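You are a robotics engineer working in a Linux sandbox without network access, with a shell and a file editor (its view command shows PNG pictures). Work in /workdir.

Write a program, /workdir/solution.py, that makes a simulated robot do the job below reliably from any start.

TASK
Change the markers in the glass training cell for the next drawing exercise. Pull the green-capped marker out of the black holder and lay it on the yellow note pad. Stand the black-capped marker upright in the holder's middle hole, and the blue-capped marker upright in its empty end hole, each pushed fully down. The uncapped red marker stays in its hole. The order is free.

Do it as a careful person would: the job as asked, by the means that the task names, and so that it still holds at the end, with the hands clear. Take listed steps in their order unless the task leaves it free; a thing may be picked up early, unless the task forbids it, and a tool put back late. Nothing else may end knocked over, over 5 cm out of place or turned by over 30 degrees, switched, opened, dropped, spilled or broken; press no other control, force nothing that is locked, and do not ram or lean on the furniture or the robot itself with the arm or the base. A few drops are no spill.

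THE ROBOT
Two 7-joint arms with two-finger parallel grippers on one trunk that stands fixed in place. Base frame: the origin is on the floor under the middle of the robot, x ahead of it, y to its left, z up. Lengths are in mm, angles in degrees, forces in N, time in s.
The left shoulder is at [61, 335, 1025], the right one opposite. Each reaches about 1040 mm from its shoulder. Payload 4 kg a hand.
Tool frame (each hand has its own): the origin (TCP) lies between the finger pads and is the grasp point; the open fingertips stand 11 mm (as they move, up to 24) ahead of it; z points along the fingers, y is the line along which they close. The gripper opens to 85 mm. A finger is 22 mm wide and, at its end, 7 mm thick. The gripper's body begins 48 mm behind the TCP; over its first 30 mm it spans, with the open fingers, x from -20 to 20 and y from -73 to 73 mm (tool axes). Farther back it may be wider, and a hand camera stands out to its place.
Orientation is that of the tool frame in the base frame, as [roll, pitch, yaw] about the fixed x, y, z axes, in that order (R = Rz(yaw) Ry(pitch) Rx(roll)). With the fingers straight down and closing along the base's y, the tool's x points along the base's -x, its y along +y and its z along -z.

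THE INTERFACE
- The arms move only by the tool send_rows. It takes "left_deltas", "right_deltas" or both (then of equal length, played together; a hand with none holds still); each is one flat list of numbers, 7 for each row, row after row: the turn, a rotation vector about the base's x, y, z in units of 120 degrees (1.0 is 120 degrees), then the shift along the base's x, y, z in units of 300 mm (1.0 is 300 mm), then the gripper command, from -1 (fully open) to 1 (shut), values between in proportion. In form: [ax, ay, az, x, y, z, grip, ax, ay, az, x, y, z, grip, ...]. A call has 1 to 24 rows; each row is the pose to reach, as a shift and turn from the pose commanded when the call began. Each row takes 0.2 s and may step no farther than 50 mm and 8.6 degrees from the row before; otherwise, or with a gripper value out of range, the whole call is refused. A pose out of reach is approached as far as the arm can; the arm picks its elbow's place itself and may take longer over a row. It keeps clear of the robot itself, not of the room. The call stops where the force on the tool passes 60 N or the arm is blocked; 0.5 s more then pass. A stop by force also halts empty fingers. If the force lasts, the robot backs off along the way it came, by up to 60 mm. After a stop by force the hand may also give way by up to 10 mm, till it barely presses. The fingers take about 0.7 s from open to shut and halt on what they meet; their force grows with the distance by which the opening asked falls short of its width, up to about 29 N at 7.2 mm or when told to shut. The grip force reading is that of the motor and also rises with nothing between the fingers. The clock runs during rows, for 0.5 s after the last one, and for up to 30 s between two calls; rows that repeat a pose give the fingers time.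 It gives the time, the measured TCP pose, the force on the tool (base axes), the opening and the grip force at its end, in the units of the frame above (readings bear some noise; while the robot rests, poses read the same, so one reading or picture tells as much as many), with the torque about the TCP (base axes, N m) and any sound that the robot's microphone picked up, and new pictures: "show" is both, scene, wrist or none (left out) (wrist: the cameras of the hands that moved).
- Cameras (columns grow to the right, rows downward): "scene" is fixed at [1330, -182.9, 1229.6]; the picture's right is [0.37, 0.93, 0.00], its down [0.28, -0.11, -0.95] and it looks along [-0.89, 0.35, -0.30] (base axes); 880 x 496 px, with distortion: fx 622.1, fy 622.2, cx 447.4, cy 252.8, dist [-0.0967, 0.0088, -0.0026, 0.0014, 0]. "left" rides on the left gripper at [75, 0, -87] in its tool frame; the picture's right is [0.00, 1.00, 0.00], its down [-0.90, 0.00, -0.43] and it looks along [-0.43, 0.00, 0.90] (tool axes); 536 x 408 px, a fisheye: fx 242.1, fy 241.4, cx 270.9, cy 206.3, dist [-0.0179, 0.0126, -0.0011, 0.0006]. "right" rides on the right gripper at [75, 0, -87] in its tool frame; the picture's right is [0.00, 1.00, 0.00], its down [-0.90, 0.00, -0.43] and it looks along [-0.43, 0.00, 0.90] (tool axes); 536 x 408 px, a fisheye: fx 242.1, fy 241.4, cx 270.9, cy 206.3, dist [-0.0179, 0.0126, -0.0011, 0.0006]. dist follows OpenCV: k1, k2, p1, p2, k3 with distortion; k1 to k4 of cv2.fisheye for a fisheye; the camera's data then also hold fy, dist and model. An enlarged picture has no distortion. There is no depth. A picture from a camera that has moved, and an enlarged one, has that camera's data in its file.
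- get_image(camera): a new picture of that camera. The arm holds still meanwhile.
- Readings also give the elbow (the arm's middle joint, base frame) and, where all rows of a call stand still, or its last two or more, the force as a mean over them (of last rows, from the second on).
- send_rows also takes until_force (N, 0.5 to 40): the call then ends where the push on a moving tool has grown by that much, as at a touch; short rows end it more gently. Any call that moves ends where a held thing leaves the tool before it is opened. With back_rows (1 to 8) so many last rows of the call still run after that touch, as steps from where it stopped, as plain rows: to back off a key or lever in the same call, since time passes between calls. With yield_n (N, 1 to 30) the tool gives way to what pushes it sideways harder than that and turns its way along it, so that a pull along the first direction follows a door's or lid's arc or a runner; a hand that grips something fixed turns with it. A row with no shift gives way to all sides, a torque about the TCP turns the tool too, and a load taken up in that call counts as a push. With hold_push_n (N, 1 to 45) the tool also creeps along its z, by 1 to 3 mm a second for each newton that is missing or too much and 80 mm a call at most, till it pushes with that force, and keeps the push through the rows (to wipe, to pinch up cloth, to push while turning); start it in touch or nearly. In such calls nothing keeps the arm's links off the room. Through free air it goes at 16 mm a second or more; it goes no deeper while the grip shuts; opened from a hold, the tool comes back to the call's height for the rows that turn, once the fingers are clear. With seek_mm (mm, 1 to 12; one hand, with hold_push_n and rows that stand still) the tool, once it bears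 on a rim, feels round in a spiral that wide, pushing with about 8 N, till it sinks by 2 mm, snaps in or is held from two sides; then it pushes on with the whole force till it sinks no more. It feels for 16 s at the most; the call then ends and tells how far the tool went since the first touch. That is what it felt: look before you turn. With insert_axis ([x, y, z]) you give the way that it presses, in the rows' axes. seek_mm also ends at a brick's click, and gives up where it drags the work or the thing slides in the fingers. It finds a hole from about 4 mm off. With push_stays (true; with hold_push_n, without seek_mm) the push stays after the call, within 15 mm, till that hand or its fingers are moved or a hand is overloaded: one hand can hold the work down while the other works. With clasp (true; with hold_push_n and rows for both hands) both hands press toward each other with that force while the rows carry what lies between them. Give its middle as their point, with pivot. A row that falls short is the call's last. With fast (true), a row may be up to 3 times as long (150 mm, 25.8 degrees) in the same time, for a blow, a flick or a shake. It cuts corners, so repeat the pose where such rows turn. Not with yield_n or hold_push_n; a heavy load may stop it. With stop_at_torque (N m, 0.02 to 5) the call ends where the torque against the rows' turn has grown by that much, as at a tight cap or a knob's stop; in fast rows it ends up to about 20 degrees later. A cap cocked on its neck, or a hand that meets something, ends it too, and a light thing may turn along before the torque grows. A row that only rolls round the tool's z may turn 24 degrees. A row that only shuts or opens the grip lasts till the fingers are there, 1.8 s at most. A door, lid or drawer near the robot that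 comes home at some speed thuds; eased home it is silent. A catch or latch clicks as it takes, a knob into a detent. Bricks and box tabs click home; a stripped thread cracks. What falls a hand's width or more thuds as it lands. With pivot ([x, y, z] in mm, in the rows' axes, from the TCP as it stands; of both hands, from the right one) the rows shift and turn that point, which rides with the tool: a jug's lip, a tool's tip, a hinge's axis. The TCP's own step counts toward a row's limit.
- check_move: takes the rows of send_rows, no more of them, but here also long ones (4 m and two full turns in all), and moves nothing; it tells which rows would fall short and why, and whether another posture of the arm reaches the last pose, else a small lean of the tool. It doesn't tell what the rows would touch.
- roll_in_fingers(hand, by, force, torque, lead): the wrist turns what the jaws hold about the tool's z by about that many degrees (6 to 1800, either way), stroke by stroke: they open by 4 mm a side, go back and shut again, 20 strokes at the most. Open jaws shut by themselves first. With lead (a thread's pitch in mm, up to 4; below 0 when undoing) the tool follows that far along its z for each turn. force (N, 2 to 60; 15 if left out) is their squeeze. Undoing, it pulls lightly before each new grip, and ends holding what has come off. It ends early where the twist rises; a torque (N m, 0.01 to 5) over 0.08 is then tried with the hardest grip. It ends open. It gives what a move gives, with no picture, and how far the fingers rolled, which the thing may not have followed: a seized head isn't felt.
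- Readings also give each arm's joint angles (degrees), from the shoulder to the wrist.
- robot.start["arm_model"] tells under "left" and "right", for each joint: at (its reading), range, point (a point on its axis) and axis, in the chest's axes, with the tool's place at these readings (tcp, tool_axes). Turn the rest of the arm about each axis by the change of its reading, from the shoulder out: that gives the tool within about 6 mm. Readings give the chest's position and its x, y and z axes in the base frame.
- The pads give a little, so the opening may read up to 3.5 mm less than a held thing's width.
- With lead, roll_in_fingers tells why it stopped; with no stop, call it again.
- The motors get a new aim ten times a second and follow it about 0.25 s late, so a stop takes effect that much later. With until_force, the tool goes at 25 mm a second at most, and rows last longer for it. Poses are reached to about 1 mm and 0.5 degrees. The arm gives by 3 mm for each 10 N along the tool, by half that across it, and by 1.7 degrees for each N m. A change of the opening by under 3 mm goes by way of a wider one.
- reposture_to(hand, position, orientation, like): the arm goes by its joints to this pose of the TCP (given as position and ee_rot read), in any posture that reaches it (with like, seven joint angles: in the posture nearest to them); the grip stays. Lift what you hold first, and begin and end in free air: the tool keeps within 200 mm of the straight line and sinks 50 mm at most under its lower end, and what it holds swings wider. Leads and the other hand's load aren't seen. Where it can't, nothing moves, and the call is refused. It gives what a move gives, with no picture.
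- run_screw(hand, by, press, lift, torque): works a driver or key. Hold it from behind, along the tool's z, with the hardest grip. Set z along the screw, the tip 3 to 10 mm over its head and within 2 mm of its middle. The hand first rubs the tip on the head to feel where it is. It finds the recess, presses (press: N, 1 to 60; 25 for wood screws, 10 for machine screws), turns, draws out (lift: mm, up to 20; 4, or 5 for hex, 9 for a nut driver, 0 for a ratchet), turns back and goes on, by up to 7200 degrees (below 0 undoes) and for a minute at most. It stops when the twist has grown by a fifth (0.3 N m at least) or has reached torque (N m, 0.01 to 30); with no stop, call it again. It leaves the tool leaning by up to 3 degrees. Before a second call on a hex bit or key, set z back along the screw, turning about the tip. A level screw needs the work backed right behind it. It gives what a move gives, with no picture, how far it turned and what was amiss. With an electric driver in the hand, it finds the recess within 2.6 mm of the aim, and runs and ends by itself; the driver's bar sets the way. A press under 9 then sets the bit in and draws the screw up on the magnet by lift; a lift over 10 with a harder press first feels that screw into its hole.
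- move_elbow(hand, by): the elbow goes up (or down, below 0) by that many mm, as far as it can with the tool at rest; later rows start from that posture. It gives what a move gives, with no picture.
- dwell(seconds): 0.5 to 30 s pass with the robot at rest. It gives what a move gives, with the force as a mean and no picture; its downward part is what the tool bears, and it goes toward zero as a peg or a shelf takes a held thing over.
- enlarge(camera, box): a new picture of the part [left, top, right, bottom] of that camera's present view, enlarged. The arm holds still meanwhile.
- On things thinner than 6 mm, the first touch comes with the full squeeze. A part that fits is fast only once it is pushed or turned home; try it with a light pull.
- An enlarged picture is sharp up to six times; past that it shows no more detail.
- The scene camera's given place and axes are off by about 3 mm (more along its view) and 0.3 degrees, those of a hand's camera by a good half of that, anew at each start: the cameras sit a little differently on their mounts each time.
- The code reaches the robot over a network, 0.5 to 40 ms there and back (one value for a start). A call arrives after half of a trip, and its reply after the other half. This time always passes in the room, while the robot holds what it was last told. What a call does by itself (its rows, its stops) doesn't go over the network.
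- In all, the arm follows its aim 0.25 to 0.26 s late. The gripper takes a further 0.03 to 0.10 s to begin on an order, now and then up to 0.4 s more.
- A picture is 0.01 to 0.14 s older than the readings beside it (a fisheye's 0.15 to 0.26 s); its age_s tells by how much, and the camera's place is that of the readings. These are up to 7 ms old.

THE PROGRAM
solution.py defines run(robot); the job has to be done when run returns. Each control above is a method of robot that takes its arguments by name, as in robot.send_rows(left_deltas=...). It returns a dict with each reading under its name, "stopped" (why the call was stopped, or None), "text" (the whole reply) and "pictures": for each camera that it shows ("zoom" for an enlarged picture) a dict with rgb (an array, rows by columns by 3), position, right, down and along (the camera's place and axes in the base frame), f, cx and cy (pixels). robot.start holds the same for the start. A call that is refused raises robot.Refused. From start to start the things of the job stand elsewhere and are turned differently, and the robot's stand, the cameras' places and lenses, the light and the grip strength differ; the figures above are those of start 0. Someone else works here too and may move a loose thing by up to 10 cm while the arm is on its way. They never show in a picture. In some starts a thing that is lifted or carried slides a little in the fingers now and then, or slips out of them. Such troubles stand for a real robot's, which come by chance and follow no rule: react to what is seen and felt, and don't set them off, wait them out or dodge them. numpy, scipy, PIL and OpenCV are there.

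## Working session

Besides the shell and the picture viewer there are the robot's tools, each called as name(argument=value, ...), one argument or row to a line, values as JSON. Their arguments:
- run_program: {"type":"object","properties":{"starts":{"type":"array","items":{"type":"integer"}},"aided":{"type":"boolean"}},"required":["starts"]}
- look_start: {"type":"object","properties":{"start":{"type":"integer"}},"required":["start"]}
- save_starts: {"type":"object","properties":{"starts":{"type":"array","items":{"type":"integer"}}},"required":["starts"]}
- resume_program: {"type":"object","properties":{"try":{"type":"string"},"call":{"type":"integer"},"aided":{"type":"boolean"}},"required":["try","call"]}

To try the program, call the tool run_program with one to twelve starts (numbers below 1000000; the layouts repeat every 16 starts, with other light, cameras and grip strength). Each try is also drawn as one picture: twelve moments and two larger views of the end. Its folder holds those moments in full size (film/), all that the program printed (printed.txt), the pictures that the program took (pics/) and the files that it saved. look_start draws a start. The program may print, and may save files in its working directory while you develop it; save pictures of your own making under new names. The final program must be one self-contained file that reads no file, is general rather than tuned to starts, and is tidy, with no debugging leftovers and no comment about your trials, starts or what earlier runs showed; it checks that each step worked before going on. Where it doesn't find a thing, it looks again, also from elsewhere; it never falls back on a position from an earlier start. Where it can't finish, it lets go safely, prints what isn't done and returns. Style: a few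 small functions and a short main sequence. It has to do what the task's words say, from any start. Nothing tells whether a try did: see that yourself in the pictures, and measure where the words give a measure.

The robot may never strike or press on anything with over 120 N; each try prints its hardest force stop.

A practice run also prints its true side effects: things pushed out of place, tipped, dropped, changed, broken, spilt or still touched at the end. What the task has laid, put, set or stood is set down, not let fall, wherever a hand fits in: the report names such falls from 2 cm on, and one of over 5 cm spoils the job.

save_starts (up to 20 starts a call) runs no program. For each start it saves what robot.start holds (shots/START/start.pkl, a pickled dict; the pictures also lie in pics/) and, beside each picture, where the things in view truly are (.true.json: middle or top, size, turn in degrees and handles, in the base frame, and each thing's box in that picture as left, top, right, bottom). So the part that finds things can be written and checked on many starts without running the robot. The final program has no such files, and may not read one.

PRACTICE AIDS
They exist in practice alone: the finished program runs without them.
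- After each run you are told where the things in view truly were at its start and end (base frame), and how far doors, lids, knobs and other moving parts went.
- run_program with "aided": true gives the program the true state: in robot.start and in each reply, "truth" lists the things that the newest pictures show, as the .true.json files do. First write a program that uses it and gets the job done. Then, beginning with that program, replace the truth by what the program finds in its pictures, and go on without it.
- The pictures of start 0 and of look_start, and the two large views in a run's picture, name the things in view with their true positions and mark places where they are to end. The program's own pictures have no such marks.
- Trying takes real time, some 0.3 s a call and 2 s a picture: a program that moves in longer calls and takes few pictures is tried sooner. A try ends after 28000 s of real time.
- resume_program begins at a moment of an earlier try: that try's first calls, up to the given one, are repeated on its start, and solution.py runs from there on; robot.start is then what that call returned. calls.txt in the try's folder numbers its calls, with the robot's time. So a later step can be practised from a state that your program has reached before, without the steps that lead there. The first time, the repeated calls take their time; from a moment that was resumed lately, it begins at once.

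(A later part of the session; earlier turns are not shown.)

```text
     standing black score 0.76 [ 778.1  280.1  877.   778.7  287.6 1016.8] ERR [ 0.1 -1.9  0.   0.7  5.6 -0.2] 
     standing blue score 0.85 [ 738.6  280.8  877.   739.4  288.  1016.9] ERR [ 0.6 -1.2  0.   1.4  6.  -0.1] 
#173 t300 let_go/fingers p[ 626.1   78.3 1094.8] F[ 1.3  0.7 -1. ] w32.0   
#174 t302 park/travel p[ 558.   112.3 1104. ] F[0.5 0.1 0.3] w32.0   
#175 t304 park/travel p[ 490.8  145.8 1113.4] F[ 0.8 -0.4  0. ] w32.0   
#176 t306 park/travel p[ 422.9  179.1 1123.1] F[-0.9  0.1  0. ] w32.0   
#177 t308 park/travel p[ 355.3  212.8 1131.3] F[-0.4 -0.5  0.8] w32.0   
#178 t310 park/travel p[ 287.5  246.5 1140.6] F[-0.6 -0.7 -0.9] w32.0   
#179 t312 park/travel p[ 219.9  280.  1150.1] F[0.3 0.2 0.2] w32.0   
Done.
cpu 28.036172211

start 11: the program ran to its end; ended at 368 s after 224 calls; force stops 0; side effects: none; picture: runs/009_start11/film.png
truly, at the start (base frame, mm): green marker middle [739.0, 281.0, 943.0], turned 180.0 degrees; note pad middle [764.0, 19.0, 848.0], turned 90.0 degrees; black marker middle [672.0, 255.0, 851.0], turned 159.0 degrees; blue marker middle [766.0, 122.0, 851.0], turned -90.0 degrees; black marker holder third hole top [739.0, 281.0, 877.0], turned -179.0 degrees; cell door middle [251.0, 401.0, 1227.0], turned to 105.0 degrees (shut 0.0, open 110.0); marker cap middle [655.0, 202.0, 852.0], turned 159.0 degrees; marker cap middle [739.0, 281.0, 999.0], turned 180.0 degrees
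truly, at the end (base frame, mm): green marker middle [767.0, 19.0, 857.0], turned -89.0 degrees; note pad middle [764.0, 20.0, 848.0], turned 90.0 degrees; black marker middle [778.0, 282.0, 943.0], turned -119.0 degrees; black marker holder second hole top [778.0, 281.0, 877.0], turned -179.0 degrees; blue marker middle [741.0, 280.0, 943.0], turned -115.0 degrees; black marker holder third hole top [739.0, 281.0, 877.0], turned -179.0 degrees; cell door middle [251.0, 401.0, 1227.0], turned to 105.0 degrees (shut 0.0, open 110.0); cell door handle middle [-15.0, 518.0, 1170.0], turned to 0.0 degrees (shut 0.0, open 90.0)
truly, parts that move: cell door turns from 0 (shut) to 110 (open) degrees: 105 at the start, 105 to 105 on the way, 105 at the end; toy car wheel turns from 0 (shut) to 360 (open) degrees: 0 at the start, 0 to 0 on the way, 0 at the end; toy car wheel turns from 0 (shut) to 360 (open) degrees: 0 at the start, 0 to 0 on the way, 0 at the end; toy car wheel turns from 0 (shut) to 360 (open) degrees: 0 at the start, 0 to 0 on the way, 0 at the end; toy car wheel turns from 0 (shut) to 360 (open) degrees: 0 at the start, 0 to 0 on the way, 0 at the end; controller main switch turns from 0 (shut) to 90 (open) degrees: 90 at the start, 90 to 90 on the way, 90 at the end; cell door handle turns from 0 (shut) to 90 (open) degrees: 0 at the start, 0 to 0 on the way, 0 at the end
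0]), ('black mar', [778.0, 282.0, 943.0]), ('blue mark', [741.0, 280.0, 943.0]), ('black mar', [789.0, 282.0, 876.0])]
     holder score 0.90 (array([788.3, 277.4, 845. ]), np.float64(-2.7))
     pad score 0.90 (array([762.6,  17.3, 852. ]), np.float64(0.6))
     lying green score 0.85 [833.2  18.3 857.8 693.2  16.9 857.8] ERR [ 0.2 -0.7  1.9  0.2 -2.1 -0.6] 
     lying black score 0.57 None  
     standing blue score 0.79 [ 739.6  277.3  877.   742.1  278.5 1017. ] ERR [-1.4 -2.7  0.   1.1 -1.5 -0. ] 
#203 t340 survey/travel p[ 647.7  138.5 1104.6] F[ 0.5  1.  -0.1] w31.8   
#204 t341 survey/travel p[ 664.4  192.7 1114.9] F[0.4 0.  0.2] w31.8   
#206 SHOT 33 survey/look [('green mar', [767.0, 19.0, 857.0]), ('note pad', [764.0, 20.0, 848.0]), ('black mar', [778.0, 282.0, 943.0]), ('blue mark', [741.0, 280.0, 943.0]), ('black mar', [789.0, 282.0, 876.0])]
     lying black score 0.52 None  
#207 t345 survey/travel p[ 640.2  135.1 1117.6] F[ 0.3 -1.3  0.4] w31.8   
#208 t346 survey/travel p[ 616.3   78.3 1119.8] F[ 0.2 -0.5 -1. ] w31.8   
#209 t347 survey/travel p[ 592.6   21.4 1122.6] F[-0.7 -1.4  0.5] w31.8   
#210 t348 survey/travel p[ 568.6  -34.8 1124.7] F[-0.7  0.   0. ] w31.8   
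#212 SHOT 34 survey/look [('green mar', [767.0, 19.0, 857.0]), ('note pad', [764.0, 20.0, 848.0]), ('black mar', [778.0, 282.0, 943.0]), ('blue mark', [741.0, 280.0, 943.0])]
     lying black score 0.47 None  
#213 t352 survey/travel p[ 613.     4.4 1101.9] F[ 0.1  0.2 -0.9] w31.8   
#214 t353 survey/travel p[ 657.7   42.4 1078.6] F[-0.5 -0.7  0.3] w31.8   
#215 t354 survey/travel p[ 701.6   81.2 1054.8] F[-0.1 -0.1  0.4] w31.8   
#217 SHOT 35 survey/look [('green mar', [767.0, 19.0, 857.0]), ('note pad', [764.0, 20.0, 848.0]), ('black mar', [778.0, 282.0, 943.0]), ('blue mark', [741.0, 280.0, 943.0]), ('black mar', [789.0, 282.0, 876.0])]
     standing black score 0.71 [ 777.7  279.6  877.   778.6  278.6 1017. ] ERR [-0.3 -2.4  0.   0.6 -3.4 -0. ] 
#218 t357 let_go/fingers p[ 701.9   81.7 1054.8] F[-0.3  0.1 -0.4] w31.8   
#219 t359 park/travel p[ 621.1  100.  1071.4] F[-0.7  0.2  0.2] w31.8   
#220 t360 park/travel p[ 540.7  120.4 1086.6] F[-0.9  0.3  0.9] w31.8   
#221 t362 park/travel p[ 460.5  140.8 1102.4] F[-0.5  0.5 -0.3] w31.8   
#222 t364 park/travel p[ 380.4  160.5 1118.2] F[-0.6 -0.8 -1.1] w31.8   
#223 t366 park/travel p[ 299.7  180.6 1134.5] F[-0.5  0.7 -0.9] w31.8   
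#224 t368 park/travel p[ 219.7  199.5 1150. ] F[ 1.  -0.5  0. ] w31.8   
Done.
cpu 46.808715729

start 12: the program ran to its end; ended at 193 s after 105 calls; force stops 0; side effects: none; picture: runs/009_start12/film.png
truly, at the start (base frame, mm): green marker middle [689.0, 331.0, 943.0], turned 180.0 degrees; note pad middle [627.0, 8.0, 850.0], turned 142.0 degrees; black marker middle [622.0, 305.0, 851.0], turned 159.0 degrees; black marker holder second hole top [728.0, 332.0, 877.0], turned -179.0 degrees; blue marker middle [716.0, 172.0, 851.0], turned -90.0 degrees; black marker holder third hole top [689.0, 331.0, 877.0], turned -179.0 degrees; cell door middle [201.0, 451.0, 1227.0], turned to 105.0 degrees (shut 0.0, open 110.0); marker cap middle [689.0, 331.0, 999.0], turned 180.0 degrees; marker cap middle [605.0, 252.0, 852.0], turned 159.0 degrees; marker cap middle [702.0, 376.0, 852.0], turned 89.0 degrees; red marker middle [766.0, 332.0, 943.0], turned 180.0 degrees
truly, at the end (base frame, mm): green marker middle [627.0, 5.0, 859.0], turned 172.0 degrees; note pad middle [627.0, 8.0, 850.0], turned 142.0 degrees; black marker middle [728.0, 332.0, 943.0], turned -119.0 degrees; black marker holder second hole top [728.0, 331.0, 877.0], turned -179.0 degrees; blue marker middle [716.0, 172.0, 851.0], turned -90.0 degrees; black marker holder third hole top [689.0, 331.0, 877.0], turned -179.0 degrees; cell door middle [201.0, 451.0, 1227.0], turned to 105.0 degrees (shut 0.0, open 110.0)
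truly, parts that move: cell door turns from 0 (shut) to 110 (open) degrees: 105 at the start, 105 to 105 on the way, 105 at the end; toy car wheel turns from 0 (shut) to 360 (open) degrees: 0 at the start, 0 to 0 on the way, 0 at the end; toy car wheel turns from 0 (shut) to 360 (open) degrees: 0 at the start, 0 to 0 on the way, 0 at the end; toy car wheel turns from 0 (shut) to 360 (open) degrees: 0 at the start, 0 to 0 on the way, 0 at the end; controller main switch turns from 0 (shut) to 90 (open) degrees: 90 at the start, 90 to 90 on the way, 90 at the end; toy car wheel turns from 0 (shut) to 360 (open) degrees: 0 at the start, 0 to 0 on the way, 0 at the end
4] w32.1   
#92 t170 survey/travel p[ 576.8  138.9 1095.1] F[-0.3  0.5 -0.1] w32.1   
#94 SHOT 13 survey/look [('green mar', [627.0, 5.0, 859.0]), ('note pad', [627.0, 8.0, 850.0]), ('black mar', [728.0, 332.0, 943.0]), ('blue mark', [716.0, 172.0, 851.0]), ('black mar', [739.0, 332.0, 876.0])]
     holder score 0.99 (array([738. , 327.3, 845. ]), np.float64(-1.0))
     pad score 0.93 (array([626.8,   7.5, 852. ]), np.float64(51.3))
     lying green score 0.83 [617.2 -61.5 857.8 636.6  77.2 857.8] ERR [-1.4 -1.  -1.2  0.3 -1.2 -1.2] 
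     standing black score 0.70 [ 725.2  324.5  877.1  729.   334.9 1016.7] ERR [-2.8 -7.5  0.1  1.   2.9 -0.3] 
     lying blue score 0.86 [649.9 168.6 850.8 789.8 174.3 850.8] ERR [-0.1 -1.1  0.9 -0.1 -0.3 -1.6] 
     leans [  37.1   30.3   26.2   45.  5120.2 6103.9 6182.4 6203.5]
     leans [4949.3 2322.3 1095.8   24.2   11.9    8.3    8.2   11.6]
TAKE blue lean 0
Trying again: no clear way for the arm
#95 t176 let_go/fingers p[ 576.8  138.9 1095.1] F[ 0.1  1.3 -0.1] w32.1   
#96 t177 survey/travel p[ 576.8  138.9 1095.1] F[ 0.3 -0.5 -0.1] w32.1   
#97 t177 survey/travel p[ 576.8  138.9 1095.1] F[ 0.1 -0.7 -0.2] w32.1   
#99 SHOT 14 survey/look [('green mar', [627.0, 5.0, 859.0]), ('note pad', [627.0, 8.0, 850.0]), ('black mar', [728.0, 332.0, 943.0]), ('blue mark', [716.0, 172.0, 851.0]), ('black mar', [739.0, 332.0, 876.0])]
     holder score 1.00 (array([737.9, 327.2, 845. ]), np.float64(-1.1))
     pad score 0.92 (array([624.8,   4.9, 852. ]), np.float64(51.4))
     lying green score 0.84 [617.2 -61.5 857.8 636.6  77.1 857.8] ERR [-1.5 -1.  -1.2  0.3 -1.3 -1.2] 
     standing black score 0.70 [ 724.9  324.6  877.1  729.   334.9 1016.6] ERR [-3.1 -7.4  0.1  1.   2.9 -0.4] 
     lying blue score 0.85 [649.9 168.6 850.8 789.8 174.3 850.8] ERR [-0.1 -1.1  0.9 -0.1 -0.4 -1.6] 
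     leans [  37.1   30.3   26.2   45.1 5121.5 6630.4 5156.2 8396.3]
     leans [4949.4 3335.6 1077.4   23.6   10.3    8.4    8.2   11.6]
TAKE blue lean 0
Trying again: no clear way for the arm
#100 t183 let_go/fingers p[ 576.8  138.9 1095.1] F[ 0.7  0.3 -0.8] w32.1   
#101 t186 park/travel p[ 481.9  189.9 1106. ] F[ 0.4 -0.8 -0.6] w32.1   
#102 t188 park/travel p[ 395.8  227.  1116.9] F[0.4 0.4 0.2] w32.1   
#103 t190 park/travel p[ 324.5  238.6 1127.5] F[0.  0.  0.3] w32.1   
#104 t191 park/travel p[ 267.8  226.5 1139.2] F[-0.5 -0.1  0.8] w32.1   
#105 t193 park/travel p[ 220.3  199.6 1149.8] F[ 1.  -0.7  0.7] w32.1   
Not done: blue
cpu 33.857128278

start 13: the program ran to its end; ended at 294 s after 163 calls; force stops 0; side effects: none; picture: runs/009_start13/film.png
truly, at the start (base frame, mm): green marker middle [739.0, 381.0, 943.0], turned 180.0 degrees; note pad middle [755.0, 18.0, 848.0], turned -161.0 degrees; black marker middle [672.0, 355.0, 851.0], turned 159.0 degrees; black marker holder second hole top [778.0, 381.0, 877.0], turned -179.0 degrees; blue marker middle [766.0, 222.0, 851.0], turned -90.0 degrees; black marker holder third hole top [739.0, 381.0, 877.0], turned -179.0 degrees; cell door middle [251.0, 501.0, 1227.0], turned to 105.0 degrees (shut 0.0, open 110.0); marker cap middle [739.0, 381.0, 999.0], turned 180.0 degrees; marker cap middle [655.0, 302.0, 852.0], turned 159.0 degrees; marker cap middle [752.0, 426.0, 852.0], turned 89.0 degrees
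truly, at the end (base frame, mm): green marker middle [762.0, 13.0, 857.0], turned -131.0 degrees; note pad middle [755.0, 18.0, 848.0], turned -161.0 degrees; black marker middle [780.0, 379.0, 943.0], turned -111.0 degrees; black marker holder second hole top [778.0, 380.0, 877.0], turned -178.0 degrees; blue marker middle [741.0, 381.0, 943.0], turned -90.0 degrees; black marker holder third hole top [739.0, 379.0, 877.0], turned -178.0 degrees; cell door middle [251.0, 501.0, 1227.0], turned to 105.0 degrees (shut 0.0, open 110.0)
truly, parts that move: cell door turns from 0 (shut) to 110 (open) degrees: 105 at the start, 105 to 105 on the way, 105 at the end; toy car wheel turns from 0 (shut) to 360 (open) degrees: 0 at the start, 0 to 0 on the way, 0 at the end; toy car wheel turns from 0 (shut) to 360 (open) degrees: 0 at the start, 0 to 0 on the way, 0 at the end; toy car wheel turns from 0 (shut) to 360 (open) degrees: 0 at the start, 0 to 0 on the way, 0 at the end; controller main switch turns from 0 (shut) to 90 (open) degrees: 90 at the start, 90 to 90 on the way, 90 at the end; toy car wheel turns from 0 (shut) to 360 (open) degrees: 0 at the start, 0 to 0 on the way, 0 at the end
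.0]), ('blue mark', [741.0, 381.0, 995.0]), ('black mar', [789.0, 381.0, 876.0])]
#144 t254 transfer/insert/move p[730.8 361.6 985.7] F[-0.5 -0.2 -0.4] w10.7 inhand [-2.6  1.6 -0.6 -2.6 -1.4  0.9] tail-hole [0.9 2.5 4. ]  
#145 t258 transfer/insert/move p[731.7 361.1 968.5] F[-0.3 -0.3  0. ] w10.7 inhand [-2.4 -0.3  0.3 -2.4 -0.   0.8] tail-hole [  3.    0.3 -13. ]  
#146 t263 transfer/insert/move p[731.3 360.8 951. ] F[-0.7  0.8  1.8] w10.7 inhand [-2.1  2.4  0.5 -2.1 -1.6  0.8] tail-hole [  0.8   1.6 -30. ] stopped in row 21 (left hand): the force on the tool changed by as much as was asked; the commanded pose now lies on the row's line, as far along as t 
#147 t264 transfer/insert/release/fingers p[731.3 360.8 951.1] F[ 0.7 -0.2  0.2] w32.6   
#148 t266 transfer/insert/release/move p[699.  303.2 974.6] F[0.1 0.6 0.6] w32.6   
#149 t268 let_go/fingers p[699.2 303.7 974.6] F[-0.1 -0.1  0. ] w32.6   
#150 t271 let_go/move p[ 700.4  303.1 1044.8] F[-1.1 -0.3  0.1] w32.6   
#151 t273 survey/travel p[ 686.6  280.2 1055. ] F[-0.9  0.3  0.8] w32.6   
#152 t275 survey/travel p[ 672.6  257.4 1065.8] F[0.8 0.8 0. ] w32.6   
#153 t276 survey/travel p[ 659.   234.  1074.7] F[ 0.1 -0.1  0.3] w32.6   
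#154 t278 survey/travel p[ 645.4  211.6 1085.3] F[-0.2  0.1  0.5] w32.6   
#155 t280 survey/travel p[ 632.   188.8 1094.5] F[ 0.5 -0.1  0.4] w32.6   
#157 SHOT 22 survey/look [('green mar', [762.0, 13.0, 857.0]), ('note pad', [755.0, 18.0, 848.0]), ('black mar', [780.0, 379.0, 943.0]), ('blue mark', [741.0, 381.0, 943.0]), ('black mar', [789.0, 381.0, 876.0])]
     holder score 0.97 (array([791.8, 379.1, 845. ]), np.float64(2.0))
     pad score 0.87 (array([759.7,  16.9, 852. ]), np.float64(108.1))
     lying green score 0.86 [816.7 -30.6 857.8 708.8  58.6 857.8] ERR [ 4.7 -0.6  1.9  2.9 -2.7 -0.6] 
     standing black score 0.82 [ 780.7  379.   877.   783.2  379.7 1017. ] ERR [ 0.7  0.   0.   3.2  0.7 -0. ] 
     standing blue score 0.88 [ 742.1  376.   877.1  744.   384.4 1016.8] ERR [ 1.1 -5.   0.1  3.   3.4 -0.2] 
#158 t284 let_go/fingers p[ 631.7  188.6 1094.7] F[0.9 0.1 0.1] w32.6   
#159 t286 park/travel p[ 549.6  190.6 1106. ] F[ 0.7 -0.8 -0.1] w32.6   
#160 t288 park/travel p[ 467.   193.2 1116.9] F[-0.4  0.1  0.2] w32.6   
#161 t290 park/travel p[ 385.1  195.4 1127.9] F[-0.7 -0.7  0.3] w32.6   
#162 t292 park/travel p[ 301.7  197.7 1139. ] F[ 0.2 -0.3 -0.5] w32.6   
#163 t294 park/travel p[ 219.5  200.  1149.9] F[ 0.2  0.3 -0.7] w32.6   
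Done.
cpu 28.687048507

start 26: the program ran to its end; ended at 371 s after 232 calls; force stops 0; side effects: none; picture: runs/009_start26/film.png
truly, at the start (base frame, mm): green marker middle [686.0, -288.0, 943.0], turned 135.0 degrees; note pad middle [427.0, -479.0, 850.0], turned 73.0 degrees; black marker middle [621.0, -259.0, 851.0], turned 114.0 degrees; black marker holder second hole top [714.0, -315.0, 877.0], turned 136.0 degrees; blue marker middle [593.0, -420.0, 851.0], turned -135.0 degrees; black marker holder third hole top [686.0, -288.0, 877.0], turned 136.0 degrees; cell door middle [426.0, 141.0, 1227.0], turned to 105.0 degrees (shut 0.0, open 110.0); marker cap middle [686.0, -288.0, 999.0], turned 135.0 degrees; marker cap middle [571.0, -285.0, 852.0], turned 114.0 degrees; red marker middle [741.0, -342.0, 943.0], turned 135.0 degrees; black marker holder middle [722.0, -323.0, 876.0], turned 136.0 degrees; marker cap middle [634.0, -458.0, 852.0], turned -135.0 degrees
truly, at the end (base frame, mm): green marker middle [426.0, -474.0, 859.0], turned 58.0 degrees; note pad middle [427.0, -479.0, 850.0], turned 73.0 degrees; black marker middle [711.0, -315.0, 943.0], turned 97.0 degrees; black marker holder second hole top [713.0, -315.0, 877.0], turned 136.0 degrees; blue marker middle [686.0, -287.0, 943.0], turned -117.0 degrees; black marker holder third hole top [686.0, -288.0, 877.0], turned 136.0 degrees; cell door middle [426.0, 141.0, 1227.0], turned to 105.0 degrees (shut 0.0, open 110.0)
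truly, parts that move: cell door turns from 0 (shut) to 110 (open) degrees: 105 at the start, 105 to 105 on the way, 105 at the end; toy car wheel turns from 0 (shut) to 360 (open) degrees: 0 at the start, 0 to 0 on the way, 0 at the end; cell door handle turns from 0 (shut) to 90 (open) degrees: 0 at the start, 0 to 0 on the way, 0 at the end; toy car wheel turns from 0 (shut) to 360 (open) degrees: 0 at the start, 0 to 0 on the way, 0 at the end; toy car wheel turns from 0 (shut) to 360 (open) degrees: 0 at the start, 0 to 0 on the way, 0 at the end
4 0.9] tail-hole [-0.9 -0.9  9. ]  
#212 t328 transfer/insert/move p[ 670.6 -302.4  969. ] F[ 0.2  1.1 -0.4] w10.5 inhand [ 2.1 -1.7 -0.8  2.1  0.2  1.4] tail-hole [ 0.6  0.6 -8. ]  
#213 t334 transfer/insert/move p[ 670.9 -302.   946.5] F[ 1.  -0.6  0.7] w10.5 inhand [ 2.5 -0.9 -0.7  2.5  0.7  0.8] tail-hole [ -0.1   1.4 -30. ] stopped in row 24 (right hand): the force on the tool changed by as much as was asked; the commanded pose now lies on the row's line, as far along as  
#214 t336 transfer/insert/release/fingers p[ 670.9 -302.1  946.7] F[ 0.1 -0.2 -0.4] w31.7   
#215 t338 transfer/insert/release/move p[ 621.8 -351.3  958.7] F[ 0.7 -0.4  0.6] w31.7   
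#216 t339 let_go/fingers p[ 622.  -351.1  958.2] F[-0.4  0.4  0.2] w31.7   
#217 t342 let_go/move p[ 621.6 -351.  1028.2] F[ 0.2 -0.7  0. ] w32.2   
#218 t344 survey/travel p[ 596.1 -350.8 1039.4] F[ 0.  -0.6  0.7] w31.9   
#219 t346 survey/travel p[ 571.  -350.7 1050.5] F[-0.2  0.4  0.2] w31.9   
#220 t349 survey/travel p[ 545.4 -351.9 1061.6] F[ 0.8 -0.9 -0.7] w31.9   
#221 t351 survey/travel p[ 520.3 -351.8 1073.3] F[-0.2  0.2  0.3] w31.9   
#222 t353 survey/travel p[ 495.4 -352.1 1083.7] F[-1.   0.4 -0.8] w31.9   
#223 t354 survey/travel p[ 470.3 -352.2 1095.4] F[-0.2  0.2  0.1] w31.9   
#225 SHOT 44 survey/look [('green mar', [426.0, -474.0, 859.0]), ('note pad', [427.0, -479.0, 850.0]), ('black mar', [711.0, -315.0, 943.0]), ('blue mark', [686.0, -287.0, 943.0]), ('black mar', [722.0, -323.0, 876.0])]
     holder score 0.88 (array([ 727.8, -318.4,  845. ]), np.float64(-45.2))
     pad score 0.77 (array([ 429.2, -475.3,  852. ]), np.float64(-17.1))
     lying green score 0.81 [ 372.6 -436.   857.8  491.  -510.8  857.8] ERR [ 2.3  2.5 -1.2  2.6  3.1 -1.2] 
     standing black score 0.71 [ 716.9 -313.5  877.   718.3 -308.3 1016.9] ERR [ 5.9  1.5  0.   7.3  6.7 -0.1] 
     standing blue score 0.81 [ 690.7 -283.6  877.   693.2 -281.1 1017. ] ERR [ 4.7  3.4  0.   7.2  5.9 -0. ] 
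#226 t358 let_go/fingers p[ 470.4 -352.2 1095.3] F[-0.5  0.3 -0.4] w31.9   
#227 t361 park/travel p[ 428.7 -327.1 1104.6] F[-0.2  0.5 -0.3] w31.9   
#228 t363 park/travel p[ 386.7 -301.7 1114.3] F[ 0.5 -0.8  0.5] w31.9   
#229 t365 park/travel p[ 345.  -276.7 1122.8] F[0.4 0.9 0.1] w31.9   
#230 t367 park/travel p[ 303.6 -250.6 1131.9] F[-0.2  0.1  0.6] w31.9   
#231 t369 park/travel p[ 261.3 -225.4 1141.3] F[-0.7 -0.4 -0.8] w31.9   
#232 t371 park/travel p[ 219.8 -199.9 1150.2] F[-0.5  0.   0.5] w31.9   
Done.
cpu 30.729060144
```

```bash
cd /workdir; ls; wc -l src/*; cat build.sh lg.sh; cat src/a_motion.py
```

```text
aided_main.py
build.sh
e1.py
ev.py
kin.py
lg.sh
lib.py
motion.py
old
ov.py
pics
runs
sheet.py
shots
show.py
solution.py
src
start0
t3.py
t4.py
t5.py
t6.py
t7.py
tplan.py
vision.py
  231 src/a_motion.py
  182 src/b_vision.py
  229 src/c_steps.py
   12 src/y_collect.py
  123 src/z_debug.py
  777 total
#!/bin/sh
cd /workdir
if [ "$1" = final ]; then cat src/a_motion.py src/b_vision.py src/c_steps.py > solution.py
else cat src/a_motion.py src/b_vision.py src/c_steps.py src/z_debug.py $1 > solution.py; fi
python -c "import ast;ast.parse(open('solution.py').read())" && wc -l solution.py
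#!/bin/sh
# lg.sh run : compact log
grep -v -e '/travel ' -e '^ *leans' runs/$1/printed.txt | sed -e 's/stopped in row \([0-9]*\).*force on the tool changed.*/TOUCH \1/' -e 's/np.float64//' -e "s/SHOT \([0-9]*\) \([a-z_/]*\) .*/SHOT \1 \2/" -e 's/transfer\///' | cut -c1-190
"""Changes the markers in the glass training cell, guided by the hand camera and the wrist's force sensor."""
import cv2
import numpy as np
from scipy.ndimage import map_coordinates
from scipy.spatial.transform import Rotation as Rot

FLOOR = 845.0                                   # height of the cell's floor
HOLDER = np.array([132.0, 60.0, 62.0])
HOLE_X, HOLE_DEPTH = {"end": -50.0, "middle": -11.5, "red": 27.0}, 30.0
PAD, PAD_TOP = np.array([203.0, 136.0, 0.0]), 7.0
LENGTH, RADIUS, CAP_RADIUS = 140.0, 5.75, 6.2   # a marker's frame has x from its tail to its cap
PLUG, BAND, CAP = 16.0, (87.8, 95.2), 101.4     # where its colours change
GRIP_AT = 72.0
AJAR, SHUT = 0.25, 1.0
JOBS = {"green": "pad", "black": "middle", "blue": "end"}
LEANS = (-45, -30, -15, 0, 10, 20, 30, 40)      # of the hand toward the cap
PECKS = [(0, 0), (0, 2.5), (0, -2.5), (2.5, 0), (-2.5, 0), (0, 5), (0, -5), (2.5, 3), (-2.5, -3), (-2.5, 3), (2.5, -3)]
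VIEWS = [(60, 60, 250), (90, 170, 270), (0, -60, 280), (130, 60, 210), (-20, 120, 300)]     # in the cell's frame
# Balls [x, y, z, radius] that cover a hand, in its tool frame.
HAND = np.array([[0, 19, 8, 12], [0, -19, 8, 12], [0, 30, -25, 17], [0, -30, -25, 17], [0, 48, -60, 22],
                 [0, -48, -60, 22], [0, 0, -72, 30], [0, 0, -115, 42], [-44, 0, -100, 26], [83, 0, -98, 25],
                 [62, 25, -150, 30], [62, -25, -150, 30], [0, 0, -165, 42], [0, 0, -210, 42],
                 [0, 0, -260, 48], [0, 0, -310, 58]], float)
TOUCH = 1000.0                                  # the cost of a pose that collides or is out of reach
rng = np.random.default_rng(1)
inv = np.linalg.inv


class Trouble(Exception):
    """A step did not work."""


# ---------------------------------------------------------------- moving

def frame(x=0, y=0, z=0, yaw=0, pitch=0, roll=0):
    """A 4 x 4 pose, or a stack of them where the arguments are arrays."""
    v = np.stack(np.broadcast_arrays(x, y, z, roll, pitch, yaw), -1).astype(float)
    T = np.tile(np.eye(4), v.shape[:-1] + (1, 1))
    T[..., :3, :3] = Rot.from_euler("xyz", v[..., 3:].reshape(-1, 3), True).as_matrix().reshape(T[..., :3, :3].shape)
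    T[..., :3, 3] = v[..., :3]
    return T


def up(T, mm):
    return frame(z=mm) @ T


def carry(T, points):
    """Points given in the frame (or frames) T, in the base frame."""
    return np.asarray(points, float) @ np.swapaxes(T[..., :3, :3], -1, -2) + T[..., None, :3, 3]


def box_gaps(boxes, points):
    """Distance of each point from the nearest of the boxes (frame, low corner, high corner)."""
    gaps = np.full(points.shape[:-1], np.inf)
    for T, low, high in boxes:
        local = (points - T[:3, 3]) @ T[:3, :3]
        out = np.maximum(low - local, local - high)
        gaps = np.minimum(gaps, np.linalg.norm(np.maximum(out, 0), axis=-1) + np.minimum(out.max(-1), 0))
    return gaps


def thing_boxes(seen):
    corners = {"holder": (HOLDER * (-0.5, -0.5, 0), HOLDER * (0.5, 0.5, 1)), "pad": (-PAD / 2 - (0, 0, 6), PAD / 2)}
    return [(T, *corners.get(name, ((0, -4.5, -4.5), (LENGTH, 4.5, 4.5)))) for name, T in seen.items()]


def cell_boxes(cell):
    """The cell's floor, side walls, roof, open door and stocked rear part, and the robot's own stand."""
    return [(cell, (-22, -355, -900), (1100, 355, 0)), (cell, (-22, 308, 0), (1100, 355, 800)),
            (cell, (-22, -355, 0), (1100, -308, 800)), (cell, (-22, -355, 690), (1100, 355, 850)),
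            (cell @ frame(-23, 308, 0, -15), (-640, -34, 0), (0, 10, 780)),
            (cell, (328, -310, 0), (1100, 310, 65)),
            (frame(), (-80, -450, 0), (150, 450, 900)), (frame(), (-40, -40, 0), (40, 40, 2000))]


class Arm:
    """Kinematics of one arm, for many postures at once."""

    def __init__(self, start, side):
        model, chest = start["arm_model"][side], np.array(start["chest axes"])
        self.at, (self.low, self.high) = np.array(model["at"]), np.array(model["range"]).T
        self.point = start["chest position"] + np.array(model["point"]) @ chest
        self.axis = np.array(model["axis"]) @ chest
        self.axis /= np.linalg.norm(self.axis, axis=1, keepdims=True)
        self.tool = frame(*(start["chest position"] + np.array(model["tcp"]) @ chest))
        self.tool[:3, :3] = Rot.from_matrix((np.array(model["tool_axes"]) @ chest).T).as_matrix()

    def forward(self, q):
        """Tool poses, joint places and joint axes."""
        T, points, axes = np.tile(np.eye(4), (len(q), 1, 1)), [], []
        for point, axis, angle in zip(self.point, self.axis, np.radians(q - self.at).T[..., None, None]):
            points.append(T[:, :3, :3] @ point + T[:, :3, 3])
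            axes.append(T[:, :3, :3] @ axis)
            K = np.zeros((4, 4))
            K[:3, :3], K[:3, 3] = np.cross(np.eye(3), axis), np.cross(point, axis)
            T = T @ (np.eye(4) + np.sin(angle) * K + (1 - np.cos(angle)) * (K @ K))
        return T @ self.tool, np.stack(points, 1), np.stack(axes, 1)

    def solve(self, q, goal, turns=1.0, steps=25):
        """Postures near q that reach the goal poses (their places alone with turns=0), and which do."""
        for _ in range(steps):
            T, points, axes = self.forward(q)
            J = np.concatenate([np.cross(axes, T[:, None, :3, 3] - points) / 300, axes * turns], 2)
            twist = np.cross(T[:, :3, :3], goal[..., :3, :3], axis=-2).sum(-1) * turns / 2
            miss = np.c_[(goal - T)[:, :3, 3] / 300, twist]
            step = (J @ np.linalg.solve(J.swapaxes(1, 2) @ J + 1e-3 * np.eye(6), miss[..., None]))[..., 0]
            step /= np.maximum(1, 2 * np.abs(step).max(1, keepdims=True))
            q = np.clip(q + np.degrees(step), self.low + 8, self.high - 8)
        return q, (np.abs(goal - T)[:, :3] * [50 * turns, 50 * turns, 50 * turns, 1]).max((1, 2)) < 1

    def balls(self, q, held=None):
        """Middles and radii of balls that cover the arm, its hand and a marker in it."""
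        T, points, _ = self.forward(q)
        along = np.linspace(0, 1, 7)[1:-1, None]
        parts = [carry(T, HAND[:, :3]), points[:, 3:4]]
        parts += [points[:, a:a + 1] * (1 - along) + points[:, a + 2:a + 3] * along for a in (1, 3)]
        radii = [HAND[:, 3], [65] * 6, [58] * 5]
        if held is not None:
            parts.append(carry(T @ held, [[x, 0, 0] for x in (5, 35, 105, 135)]))
            radii.append([10] * 4)
        return np.concatenate(parts, 1), np.concatenate(radii)


class Rig:
    """The robot, with what it has seen (frames by name) and the frame of the marker in its working hand."""

    def __init__(self, robot, cell):
        self.robot, self.now, self.cell = robot, robot.start, cell
        self.arms = {side: Arm(robot.start, side) for side in ("left", "right")}
        self.seen, self.held, self.grip = {}, None, AJAR
        self.use("left")

    def use(self, side):
        self.side = side
        self.aim = self.pose()

    def read(self, what, side=None):
        return np.array(self.now[f"{side or self.side}_{what}"])

    def pose(self):
        return frame(*self.read("position"), *self.read("ee_rot")[::-1])

    def holds(self):
        return self.grip == SHUT and 7 < self.read("grip_width") < 15

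    def risk(self, q, held=None):
        """How close each posture comes to anything; it may stay as close as the arm is now."""
        other = "left" if self.side == "right" else "right"
        middles, radii = self.arms[self.side].balls(np.r_[[self.read("joint angles")], q], held)
        others, widths = self.arms[other].balls(self.read("joint angles", other)[None])
        apart = (np.linalg.norm(middles[:, :, None] - others[0], axis=-1) - widths).min(-1) - 10
        gaps = np.minimum(box_gaps(cell_boxes(self.cell) + thing_boxes(self.seen), middles), apart) - radii
        return (np.maximum(30 - gaps[1:], 0) ** 2).sum(1) / 100 + TOUCH * (gaps[1:] < np.minimum(gaps[0], 0)).any(1)

    def postures(self, ways, tries=24):
        """For each way (poses joined by straight moves): its cost and the best posture at its first pose."""
        arm, ways = self.arms[self.side], np.repeat(np.array(ways), tries, 0)
        now = self.read("joint angles")
        q = rng.uniform((-90, 0, -80, 30, -120, -60, -160), (90, 70, 80, 120, 120, 100, 160), (len(ways), 7))
        q[::tries] = now
        first, good = q, _ = arm.solve(q, ways[:, 0])
        cost = np.abs(first - now) @ (3, 3, 3, 3, 2, 2, 1) / 100 + TOUCH * ~good
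        for k in range(ways.shape[1]):
            before, (q, good) = q, arm.solve(q, ways[:, k], steps=6)
            strain = np.maximum(25 - np.minimum(q - arm.low, arm.high - q), 0).sum(1)
            swing = np.maximum(np.abs(q - before).max(1) - 25, 0)
            cost += self.risk(q) + (strain + swing) / 2 + TOUCH * ~good
        best = cost.reshape(-1, tries).argmin(1) + np.arange(0, len(ways), tries)
        return cost[best], first[best]

    def route(self, goal, tries=60):
        """Postures on a clear way to the goal posture, along which the tool keeps near the straight line."""
        arm, now = self.arms[self.side], self.read("joint angles")
        ends = arm.forward(np.array([now, goal]))[0][:, :3, 3]
        legs = int(max(np.abs(goal - now).max() / 35, np.linalg.norm(ends[1] - ends[0]) / 120)) + 2
        share = np.linspace(0, 1, legs + 1)[:, None]
        bulge = np.sin(np.pi * share) * np.linspace(0, 1, tries)[:, None, None]
        q = now + share * (goal - now) + bulge * rng.normal(0, 30, (tries, 1, 7))
        aside = bulge * np.maximum(rng.normal(0, 90, (tries, 1, 3)), (-200, -200, 0))
        line = ends[0] + share * (ends[1] - ends[0]) + aside
        q = arm.solve(q.reshape(-1, 7), frame(*line.reshape(-1, 3).T), turns=0, steps=6)[0].reshape(q.shape)
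        q[:, 0], q[:, -1] = now, goal
        steps = np.diff(q, axis=1)
        fine = q[:, :-1, None] + np.linspace(0.2, 1, 5)[:, None] * steps[:, :, None]
        risk = self.risk(fine.reshape(-1, 7), self.held).reshape(tries, -1)
        cost = risk.max(1) + risk.mean(1) + np.abs(steps).sum((1, 2)) / 50 + np.abs(aside).max((1, 2)) / 15
        return cost.min(), q[cost.argmin(), 1:]

    def travel(self, ways):
        """Go by the joints to the first pose of the best of the ways; returns that way's number."""
        costs, postures = self.postures(ways, max(24, 200 // len(ways)))
        for k in np.argsort(costs)[:6]:
            cost, route = self.route(postures[k])
            if cost + costs[k] < TOUCH:
                break
        else:
            raise Trouble("no clear way for the arm")
        for q, T in zip(route, [*self.arms[self.side].forward(route[:-1])[0], ways[k][0]]):
            angles = Rot.from_matrix(T[:3, :3]).as_euler("xyz", True).tolist()
            self.note(self.robot.reposture_to(hand=self.side, position=T[:3, 3].tolist(), orientation=angles,
                                              like=q.tolist()), T)
        return k

    def move(self, goal, step=15.0, touch=None):
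        """Move straight in rows of about that many mm; with touch (N), only till then, and tell if it came."""
        shift = (goal - self.aim)[:3, 3]
        turn = Rot.from_matrix(goal[:3, :3] @ self.aim[:3, :3].T).as_rotvec(True)
        count = min(24, int(max(np.linalg.norm(shift) / step, np.linalg.norm(turn) / 4)) + 1)
        rows = [[*(turn * s / 120), *(shift * s / 300), self.grip] for s in np.arange(1, count + 1) / count]
        options = {"until_force": touch} if touch else {}
        self.note(self.robot.send_rows(**{self.side + "_deltas": np.ravel(rows).tolist()}, **options), goal, touch)
        return bool(self.now["stopped"])

    def note(self, reply, goal, may_stop=False):
        """Take in a move's readings and check that it went as it should."""
        self.now = reply
        self.aim = self.pose() if reply["stopped"] else goal
        if self.held is not None and not self.holds():
            raise Trouble("the marker slipped out of the fingers")
        if (reply["stopped"] and not may_stop) or np.linalg.norm((self.aim - self.pose())[:3, 3]) > 8:
            self.aim = self.pose()
            raise Trouble(f"the arm fell short: {reply['stopped']}")

    def fingers(self, grip):
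        self.grip, self.held = grip, None
        self.now = self.robot.send_rows(**{self.side + "_deltas": [0, 0, 0, 0, 0, 0, grip] * 4})

    def look(self):
        self.note(self.robot.dwell(seconds=0.5), self.aim)
        return self.robot.get_image(camera=self.side)["pictures"][self.side]
```

```bash
cd /workdir; cat src/b_vision.py
```

```text
# ---------------------------------------------------------------- seeing

def project(picture, points):
    """Pixel columns and rows of points, and whether the camera's own hand leaves them in view."""
    axes = np.array([picture["right"], picture["down"], picture["along"]])
    x, y, z = np.moveaxis((points - picture["position"]) @ axes.T, -1, 0)
    r, k = np.hypot(x, y) + 1e-6, picture.get("dist", np.zeros(4))
    angle = np.arctan2(r, z)
    if picture.get("model") == "fisheye":
        scale = angle * np.polyval([*k[3::-1], 1], angle ** 2) / r
    else:
        slope = np.tan(np.minimum(angle, 1.2))
        scale = slope * np.polyval([k[1], k[0], 1], slope ** 2) / r
    free = (y < 0.09 * z) | ((np.abs(x) < 0.09 * z) & (y < 0.62 * z))
    return picture["f"] * scale * x + picture["cx"], picture.get("fy", picture["f"]) * scale * y + picture["cy"], free


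def tint(picture, colour):
    """A map of the picture that is about 1 on the colour and 0 on white; glare hides the pale paper (nan)."""
    rgb = picture["rgb"].astype(np.float32)
    least = rgb.min(2)
    r, g, b = np.moveaxis(rgb / rgb[least >= np.percentile(least, 85)].mean(0), 2, 0) + 0.03
    yellow = 3 * (g - b - np.abs(r - g)) / (g + 0.1)
    return {"white": np.clip(np.minimum(r, np.minimum(g, b)), 0, 1) ** 2,
            "black": -np.log(np.maximum(r, np.maximum(g, b))) / 1.5,
            "blue": 1.6 * (b - np.maximum(r, g)) / (b + 0.1),
            "green": 1.6 * np.minimum(g - r, 3 * (g - b)) / (g + 0.1),
            "red": 1.6 * (r - np.maximum(g, b)) / (r + 0.1),
            "yellow": yellow,
            "paper": np.where(least < 240, np.clip(2.5 * yellow, 0, 1) * np.clip(5 * (r - 0.6), 0, 1), np.nan)}[colour]


def sample(picture, plane, points, anywhere=False):
    """The map's values at points of the room; nan where they are out of view."""
    column, row, free = project(picture, points)
    return np.where(free | anywhere, map_coordinates(plane, [row, column], order=1, cval=np.nan), np.nan)


def find_cell(pictures):
    """The cell's frame (middle of its front rail, x inward), from its white floor and the rails' yellow strips."""
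    step, corner = 5, np.array([100, -1100])
    x, y = np.meshgrid(np.arange(corner[0], 1400, step), np.arange(corner[1], 1100, step))
    plan = np.dstack([x, y, 0 * x + FLOOR + 4])
    yellow, white = ([np.nan_to_num(sample(p, tint(p, colour), plan, True)) for p in pictures]
                     for colour in ("yellow", "white"))
    strips = np.mean([cv2.morphologyEx(m, cv2.MORPH_TOPHAT, np.ones((4, 4))).clip(0, 0.6) for m in yellow], 0)
    found = []
    for yaw in np.arange(-75, 76, 1.5):
        outline = carry(frame(yaw=yaw), [[350, 330, 0], [0, 330, 0], [0, -330, 0], [350, -330, 0]])[:, :2]
        outline = [np.int32(16 * (outline / step + 100))]
        rails = cv2.polylines(np.zeros((201, 201), np.uint8), outline, False, 255, 1, cv2.LINE_AA, 4)
        floor = cv2.fillPoly(np.zeros((201, 201), np.uint8), outline, 255, shift=4)
        scores = cv2.filter2D(strips, -1, rails / rails.sum()) * cv2.filter2D(np.mean(white, 0), -1, floor / floor.sum())
        _, score, _, at = cv2.minMaxLoc(scores)
        found.append((score, *(corner + step * np.array(at)), yaw))
    score, x, y, yaw = max(found)
    return frame(x, y, FLOOR, yaw) if score > 0.04 else None


def edges(points, across):
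    """Pairs of points just inside and just outside of an outline."""
    points, across = np.broadcast_arrays(np.array(points, float), np.array(across, float))
    return np.stack([points - across, points + across], 1)


def marker_edges(gap, standing=False):
    """The edges of a marker's coloured parts, with z toward the camera."""
    rings = [(CAP, -1, CAP_RADIUS), (BAND[1], 1, RADIUS), (BAND[0], -1, RADIUS)] + [(PLUG, 1, RADIUS)] * (not standing)
    flanks = [(x, CAP_RADIUS) for x in range(106, 140, 8)] + [(np.mean(BAND), RADIUS)] + [(9, 5)] * (not standing)
    return np.concatenate(
        [edges([[x, r * np.sin(a), r * np.cos(a)] for a in (-0.6, -0.2, 0.2, 0.6)], [gap * way, 0, 0]) for x, way, r in rings]
        + [edges([[x, side * r, 0] for x, r in flanks], [0, side * gap, 0]) for side in (-1, 1)])


def box_edges(size, gap):
    """The upper and lower edges of a box that stands on the origin."""
    outline = [(t, s, 0, s) for t in np.linspace(-0.85, 0.85, 7) for s in (-1, 1)]
    outline += [(s, t, s, 0) for t in np.linspace(-0.75, 0.75, 4) for s in (-1, 1)]
    return np.concatenate([edges([[x * size[0] / 2, y * size[1] / 2, z] for x, y, _, _ in outline],
                                 [[gap * u, gap * v, gap * w] for _, _, u, v in outline])
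                           for z, w in ([(0, -1), (size[2], 1)] if size[2] else [(0, 0)])])


def ring_edges(radius, gap):
    around = np.array([[np.cos(a), np.sin(a), 0] for a in np.arange(24) * np.pi / 12])
    return edges(radius * around, gap * around)


def matcher(picture, colour, pairs, hidden=0.0, either_way=False):
    """A function that tells, up to 1, how well edges of that colour fit at given frames; a share may be hidden."""
    plane = tint(picture, colour)

    def match(T):
        seen = sample(picture, plane, carry(T, pairs.reshape(-1, 3)))
        contrast = np.tanh(2 * (seen[:, ::2] - seen[:, 1::2]))
        count = np.maximum(np.isfinite(contrast).sum(1), (1 - hidden) * len(pairs))
        return np.nansum(np.abs(contrast) if either_way else contrast, 1) / count
    return match


def fit(match, place, seeds, spread, least):
    """The frame place(*values) that matches best, searched for around the seeds; None if it scores under least."""
    seeds = np.array(seeds, float).reshape(-1, len(spread))
    if not len(seeds):
        return None
    for k in range(14):
        scores = np.concatenate([match(place(*part.T)) for part in np.array_split(seeds, len(seeds) // 4000 + 1)])
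        best = seeds[np.argsort(-scores)[:25]]
        seeds = np.r_[best, best[rng.integers(len(best), size=500)] + rng.normal(size=(500, len(spread))) * spread * 0.78 ** k]
    return place(*best[0]) if scores.max() > least else None


def grid(*ranges):
    return np.mgrid[ranges].reshape(len(ranges), -1).T


def seeds_of(picture, colour, cell, height, step):
    """Places in the cell at that height that show the colour, each with every yaw."""
    spots = grid(np.s_[-20:420:step], np.s_[-330:330:step], np.s_[height:height + 1])
    spots = spots[sample(picture, tint(picture, colour), carry(cell, spots)) > 0.3, :2]
    return np.c_[np.repeat(spots, 60, 0), np.tile(np.arange(0, 360, 6), len(spots))]


def find_holder(picture, cell):
    """The holder's frame: a black box with the red marker standing in it."""
    body = matcher(picture, "black", box_edges(HOLDER, 2))
    red = matcher(picture, "red", np.array([[[HOLE_X["red"], 0, z], [HOLE_X["red"] + x, y, z]] for z in (123, 140, 148)
                                            for x, y in ((10, 0), (-10, 0), (0, 10), (0, -10))]))
    return fit(lambda T: 1.6 * body(T) + 0.3 * red(T), lambda x, y, yaw: cell @ frame(x, y, 0, yaw) @ frame(-HOLE_X["red"]),
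               seeds_of(picture, "red", cell, 123, 3), (4, 4, 4), 0.72)


def find_pad(picture, cell):
    match = matcher(picture, "paper", np.concatenate([box_edges(PAD, gap) for gap in (4, 10, 25)]), 0.3)
    return fit(match, lambda x, y, yaw: cell @ frame(x, y, PAD_TOP, yaw),
               grid(np.s_[0:340:12], np.s_[-280:280:12], np.s_[0:180:10]), (8, 8, 6), 0.35)


def over_pad(pad, points, margin=0.0):
    return (np.abs(carry(inv(pad), points)[..., :2]) < PAD[:2] / 2 - margin).all(-1)


def find_lying(picture, colour, cell, pad):
    """The frame of the marker of that colour where it lies on the floor or on the pad."""
    def place(x, y, yaw):
        T = cell @ frame(x, y, RADIUS, yaw) @ frame(-120)
        return T if pad is None else up(T, PAD_TOP * over_pad(pad, carry(T, [[GRIP_AT, 0, 0]]))[..., 0])
    return fit(matcher(picture, colour, marker_edges(2.7)), place, seeds_of(picture, colour, cell, RADIUS, 3.5), (3, 3, 3), 0.62)


def find_standing(picture, colour, holder):
    """The frame of the marker of that colour if it stands in one of the holes, where it may lean a little."""
    holes = carry(holder, [[HOLE_X[name], 0, HOLDER[2]] for name in ("end", "middle")])
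    away = holes - picture["position"]
    upright = frame(*holes.T, np.degrees(np.arctan2(away[:, 1], away[:, 0])), -90)
    parts = matcher(picture, colour, np.r_[marker_edges(1.3, True), marker_edges(2.7, True)])

    def match(T):
        astray = np.linalg.norm(carry(T, [[HOLE_DEPTH, 0, 0]]) - holes, axis=-1).min(1)
        return parts(T) - (astray / 35) ** 2 - 2 * (1 - T[:, 2, 0])
    return fit(match, lambda k, y, z, yaw, pitch: upright[np.int32(k)] @ frame(0, y, z, yaw, pitch) @ frame(-HOLE_DEPTH),
               grid(np.s_[0:2], *[np.s_[-9:10:3]] * 2, *[np.s_[-12:13:2]] * 2), (0, 2, 2, 1.5, 1.5), 0.62)


def find_hole(picture, hole):
    """The frame of an empty hole near where it is expected."""
    return fit(matcher(picture, "black", np.r_[ring_edges(7.5, 0.8), ring_edges(7.5, 2.5)]),
               lambda x, y: hole @ frame(x, y), grid(np.s_[-12:13:1.5], np.s_[-12:13:1.5]), (1, 1), 0.62)


def find_held(picture, colour, expected):
    """The frame of the marker in the fingers, where it may have slid or pivoted."""
    parts = matcher(picture, colour, np.r_[marker_edges(0.8), marker_edges(2)])
    end = matcher(picture, "black", carry(frame(LENGTH, pitch=90), ring_edges(CAP_RADIUS, 0.7)), either_way=True)

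    def match(T):
        moved = np.linalg.norm(carry(inv(expected) @ T, [[0, 0, 0], [LENGTH, 0, 0]])[..., 2], axis=-1)
        return parts(T) + 0.6 * end(T) - moved / 150
    return fit(match, lambda x, y, z, pitch: expected @ frame(GRIP_AT + x, y, z, 0, pitch) @ frame(-GRIP_AT),
               grid(np.s_[-30:31:1.5], np.s_[0:1], np.s_[-6:7:1.5], np.s_[-20:21:2]), (1.5, 0.7, 1, 1.5), 0.4)
```

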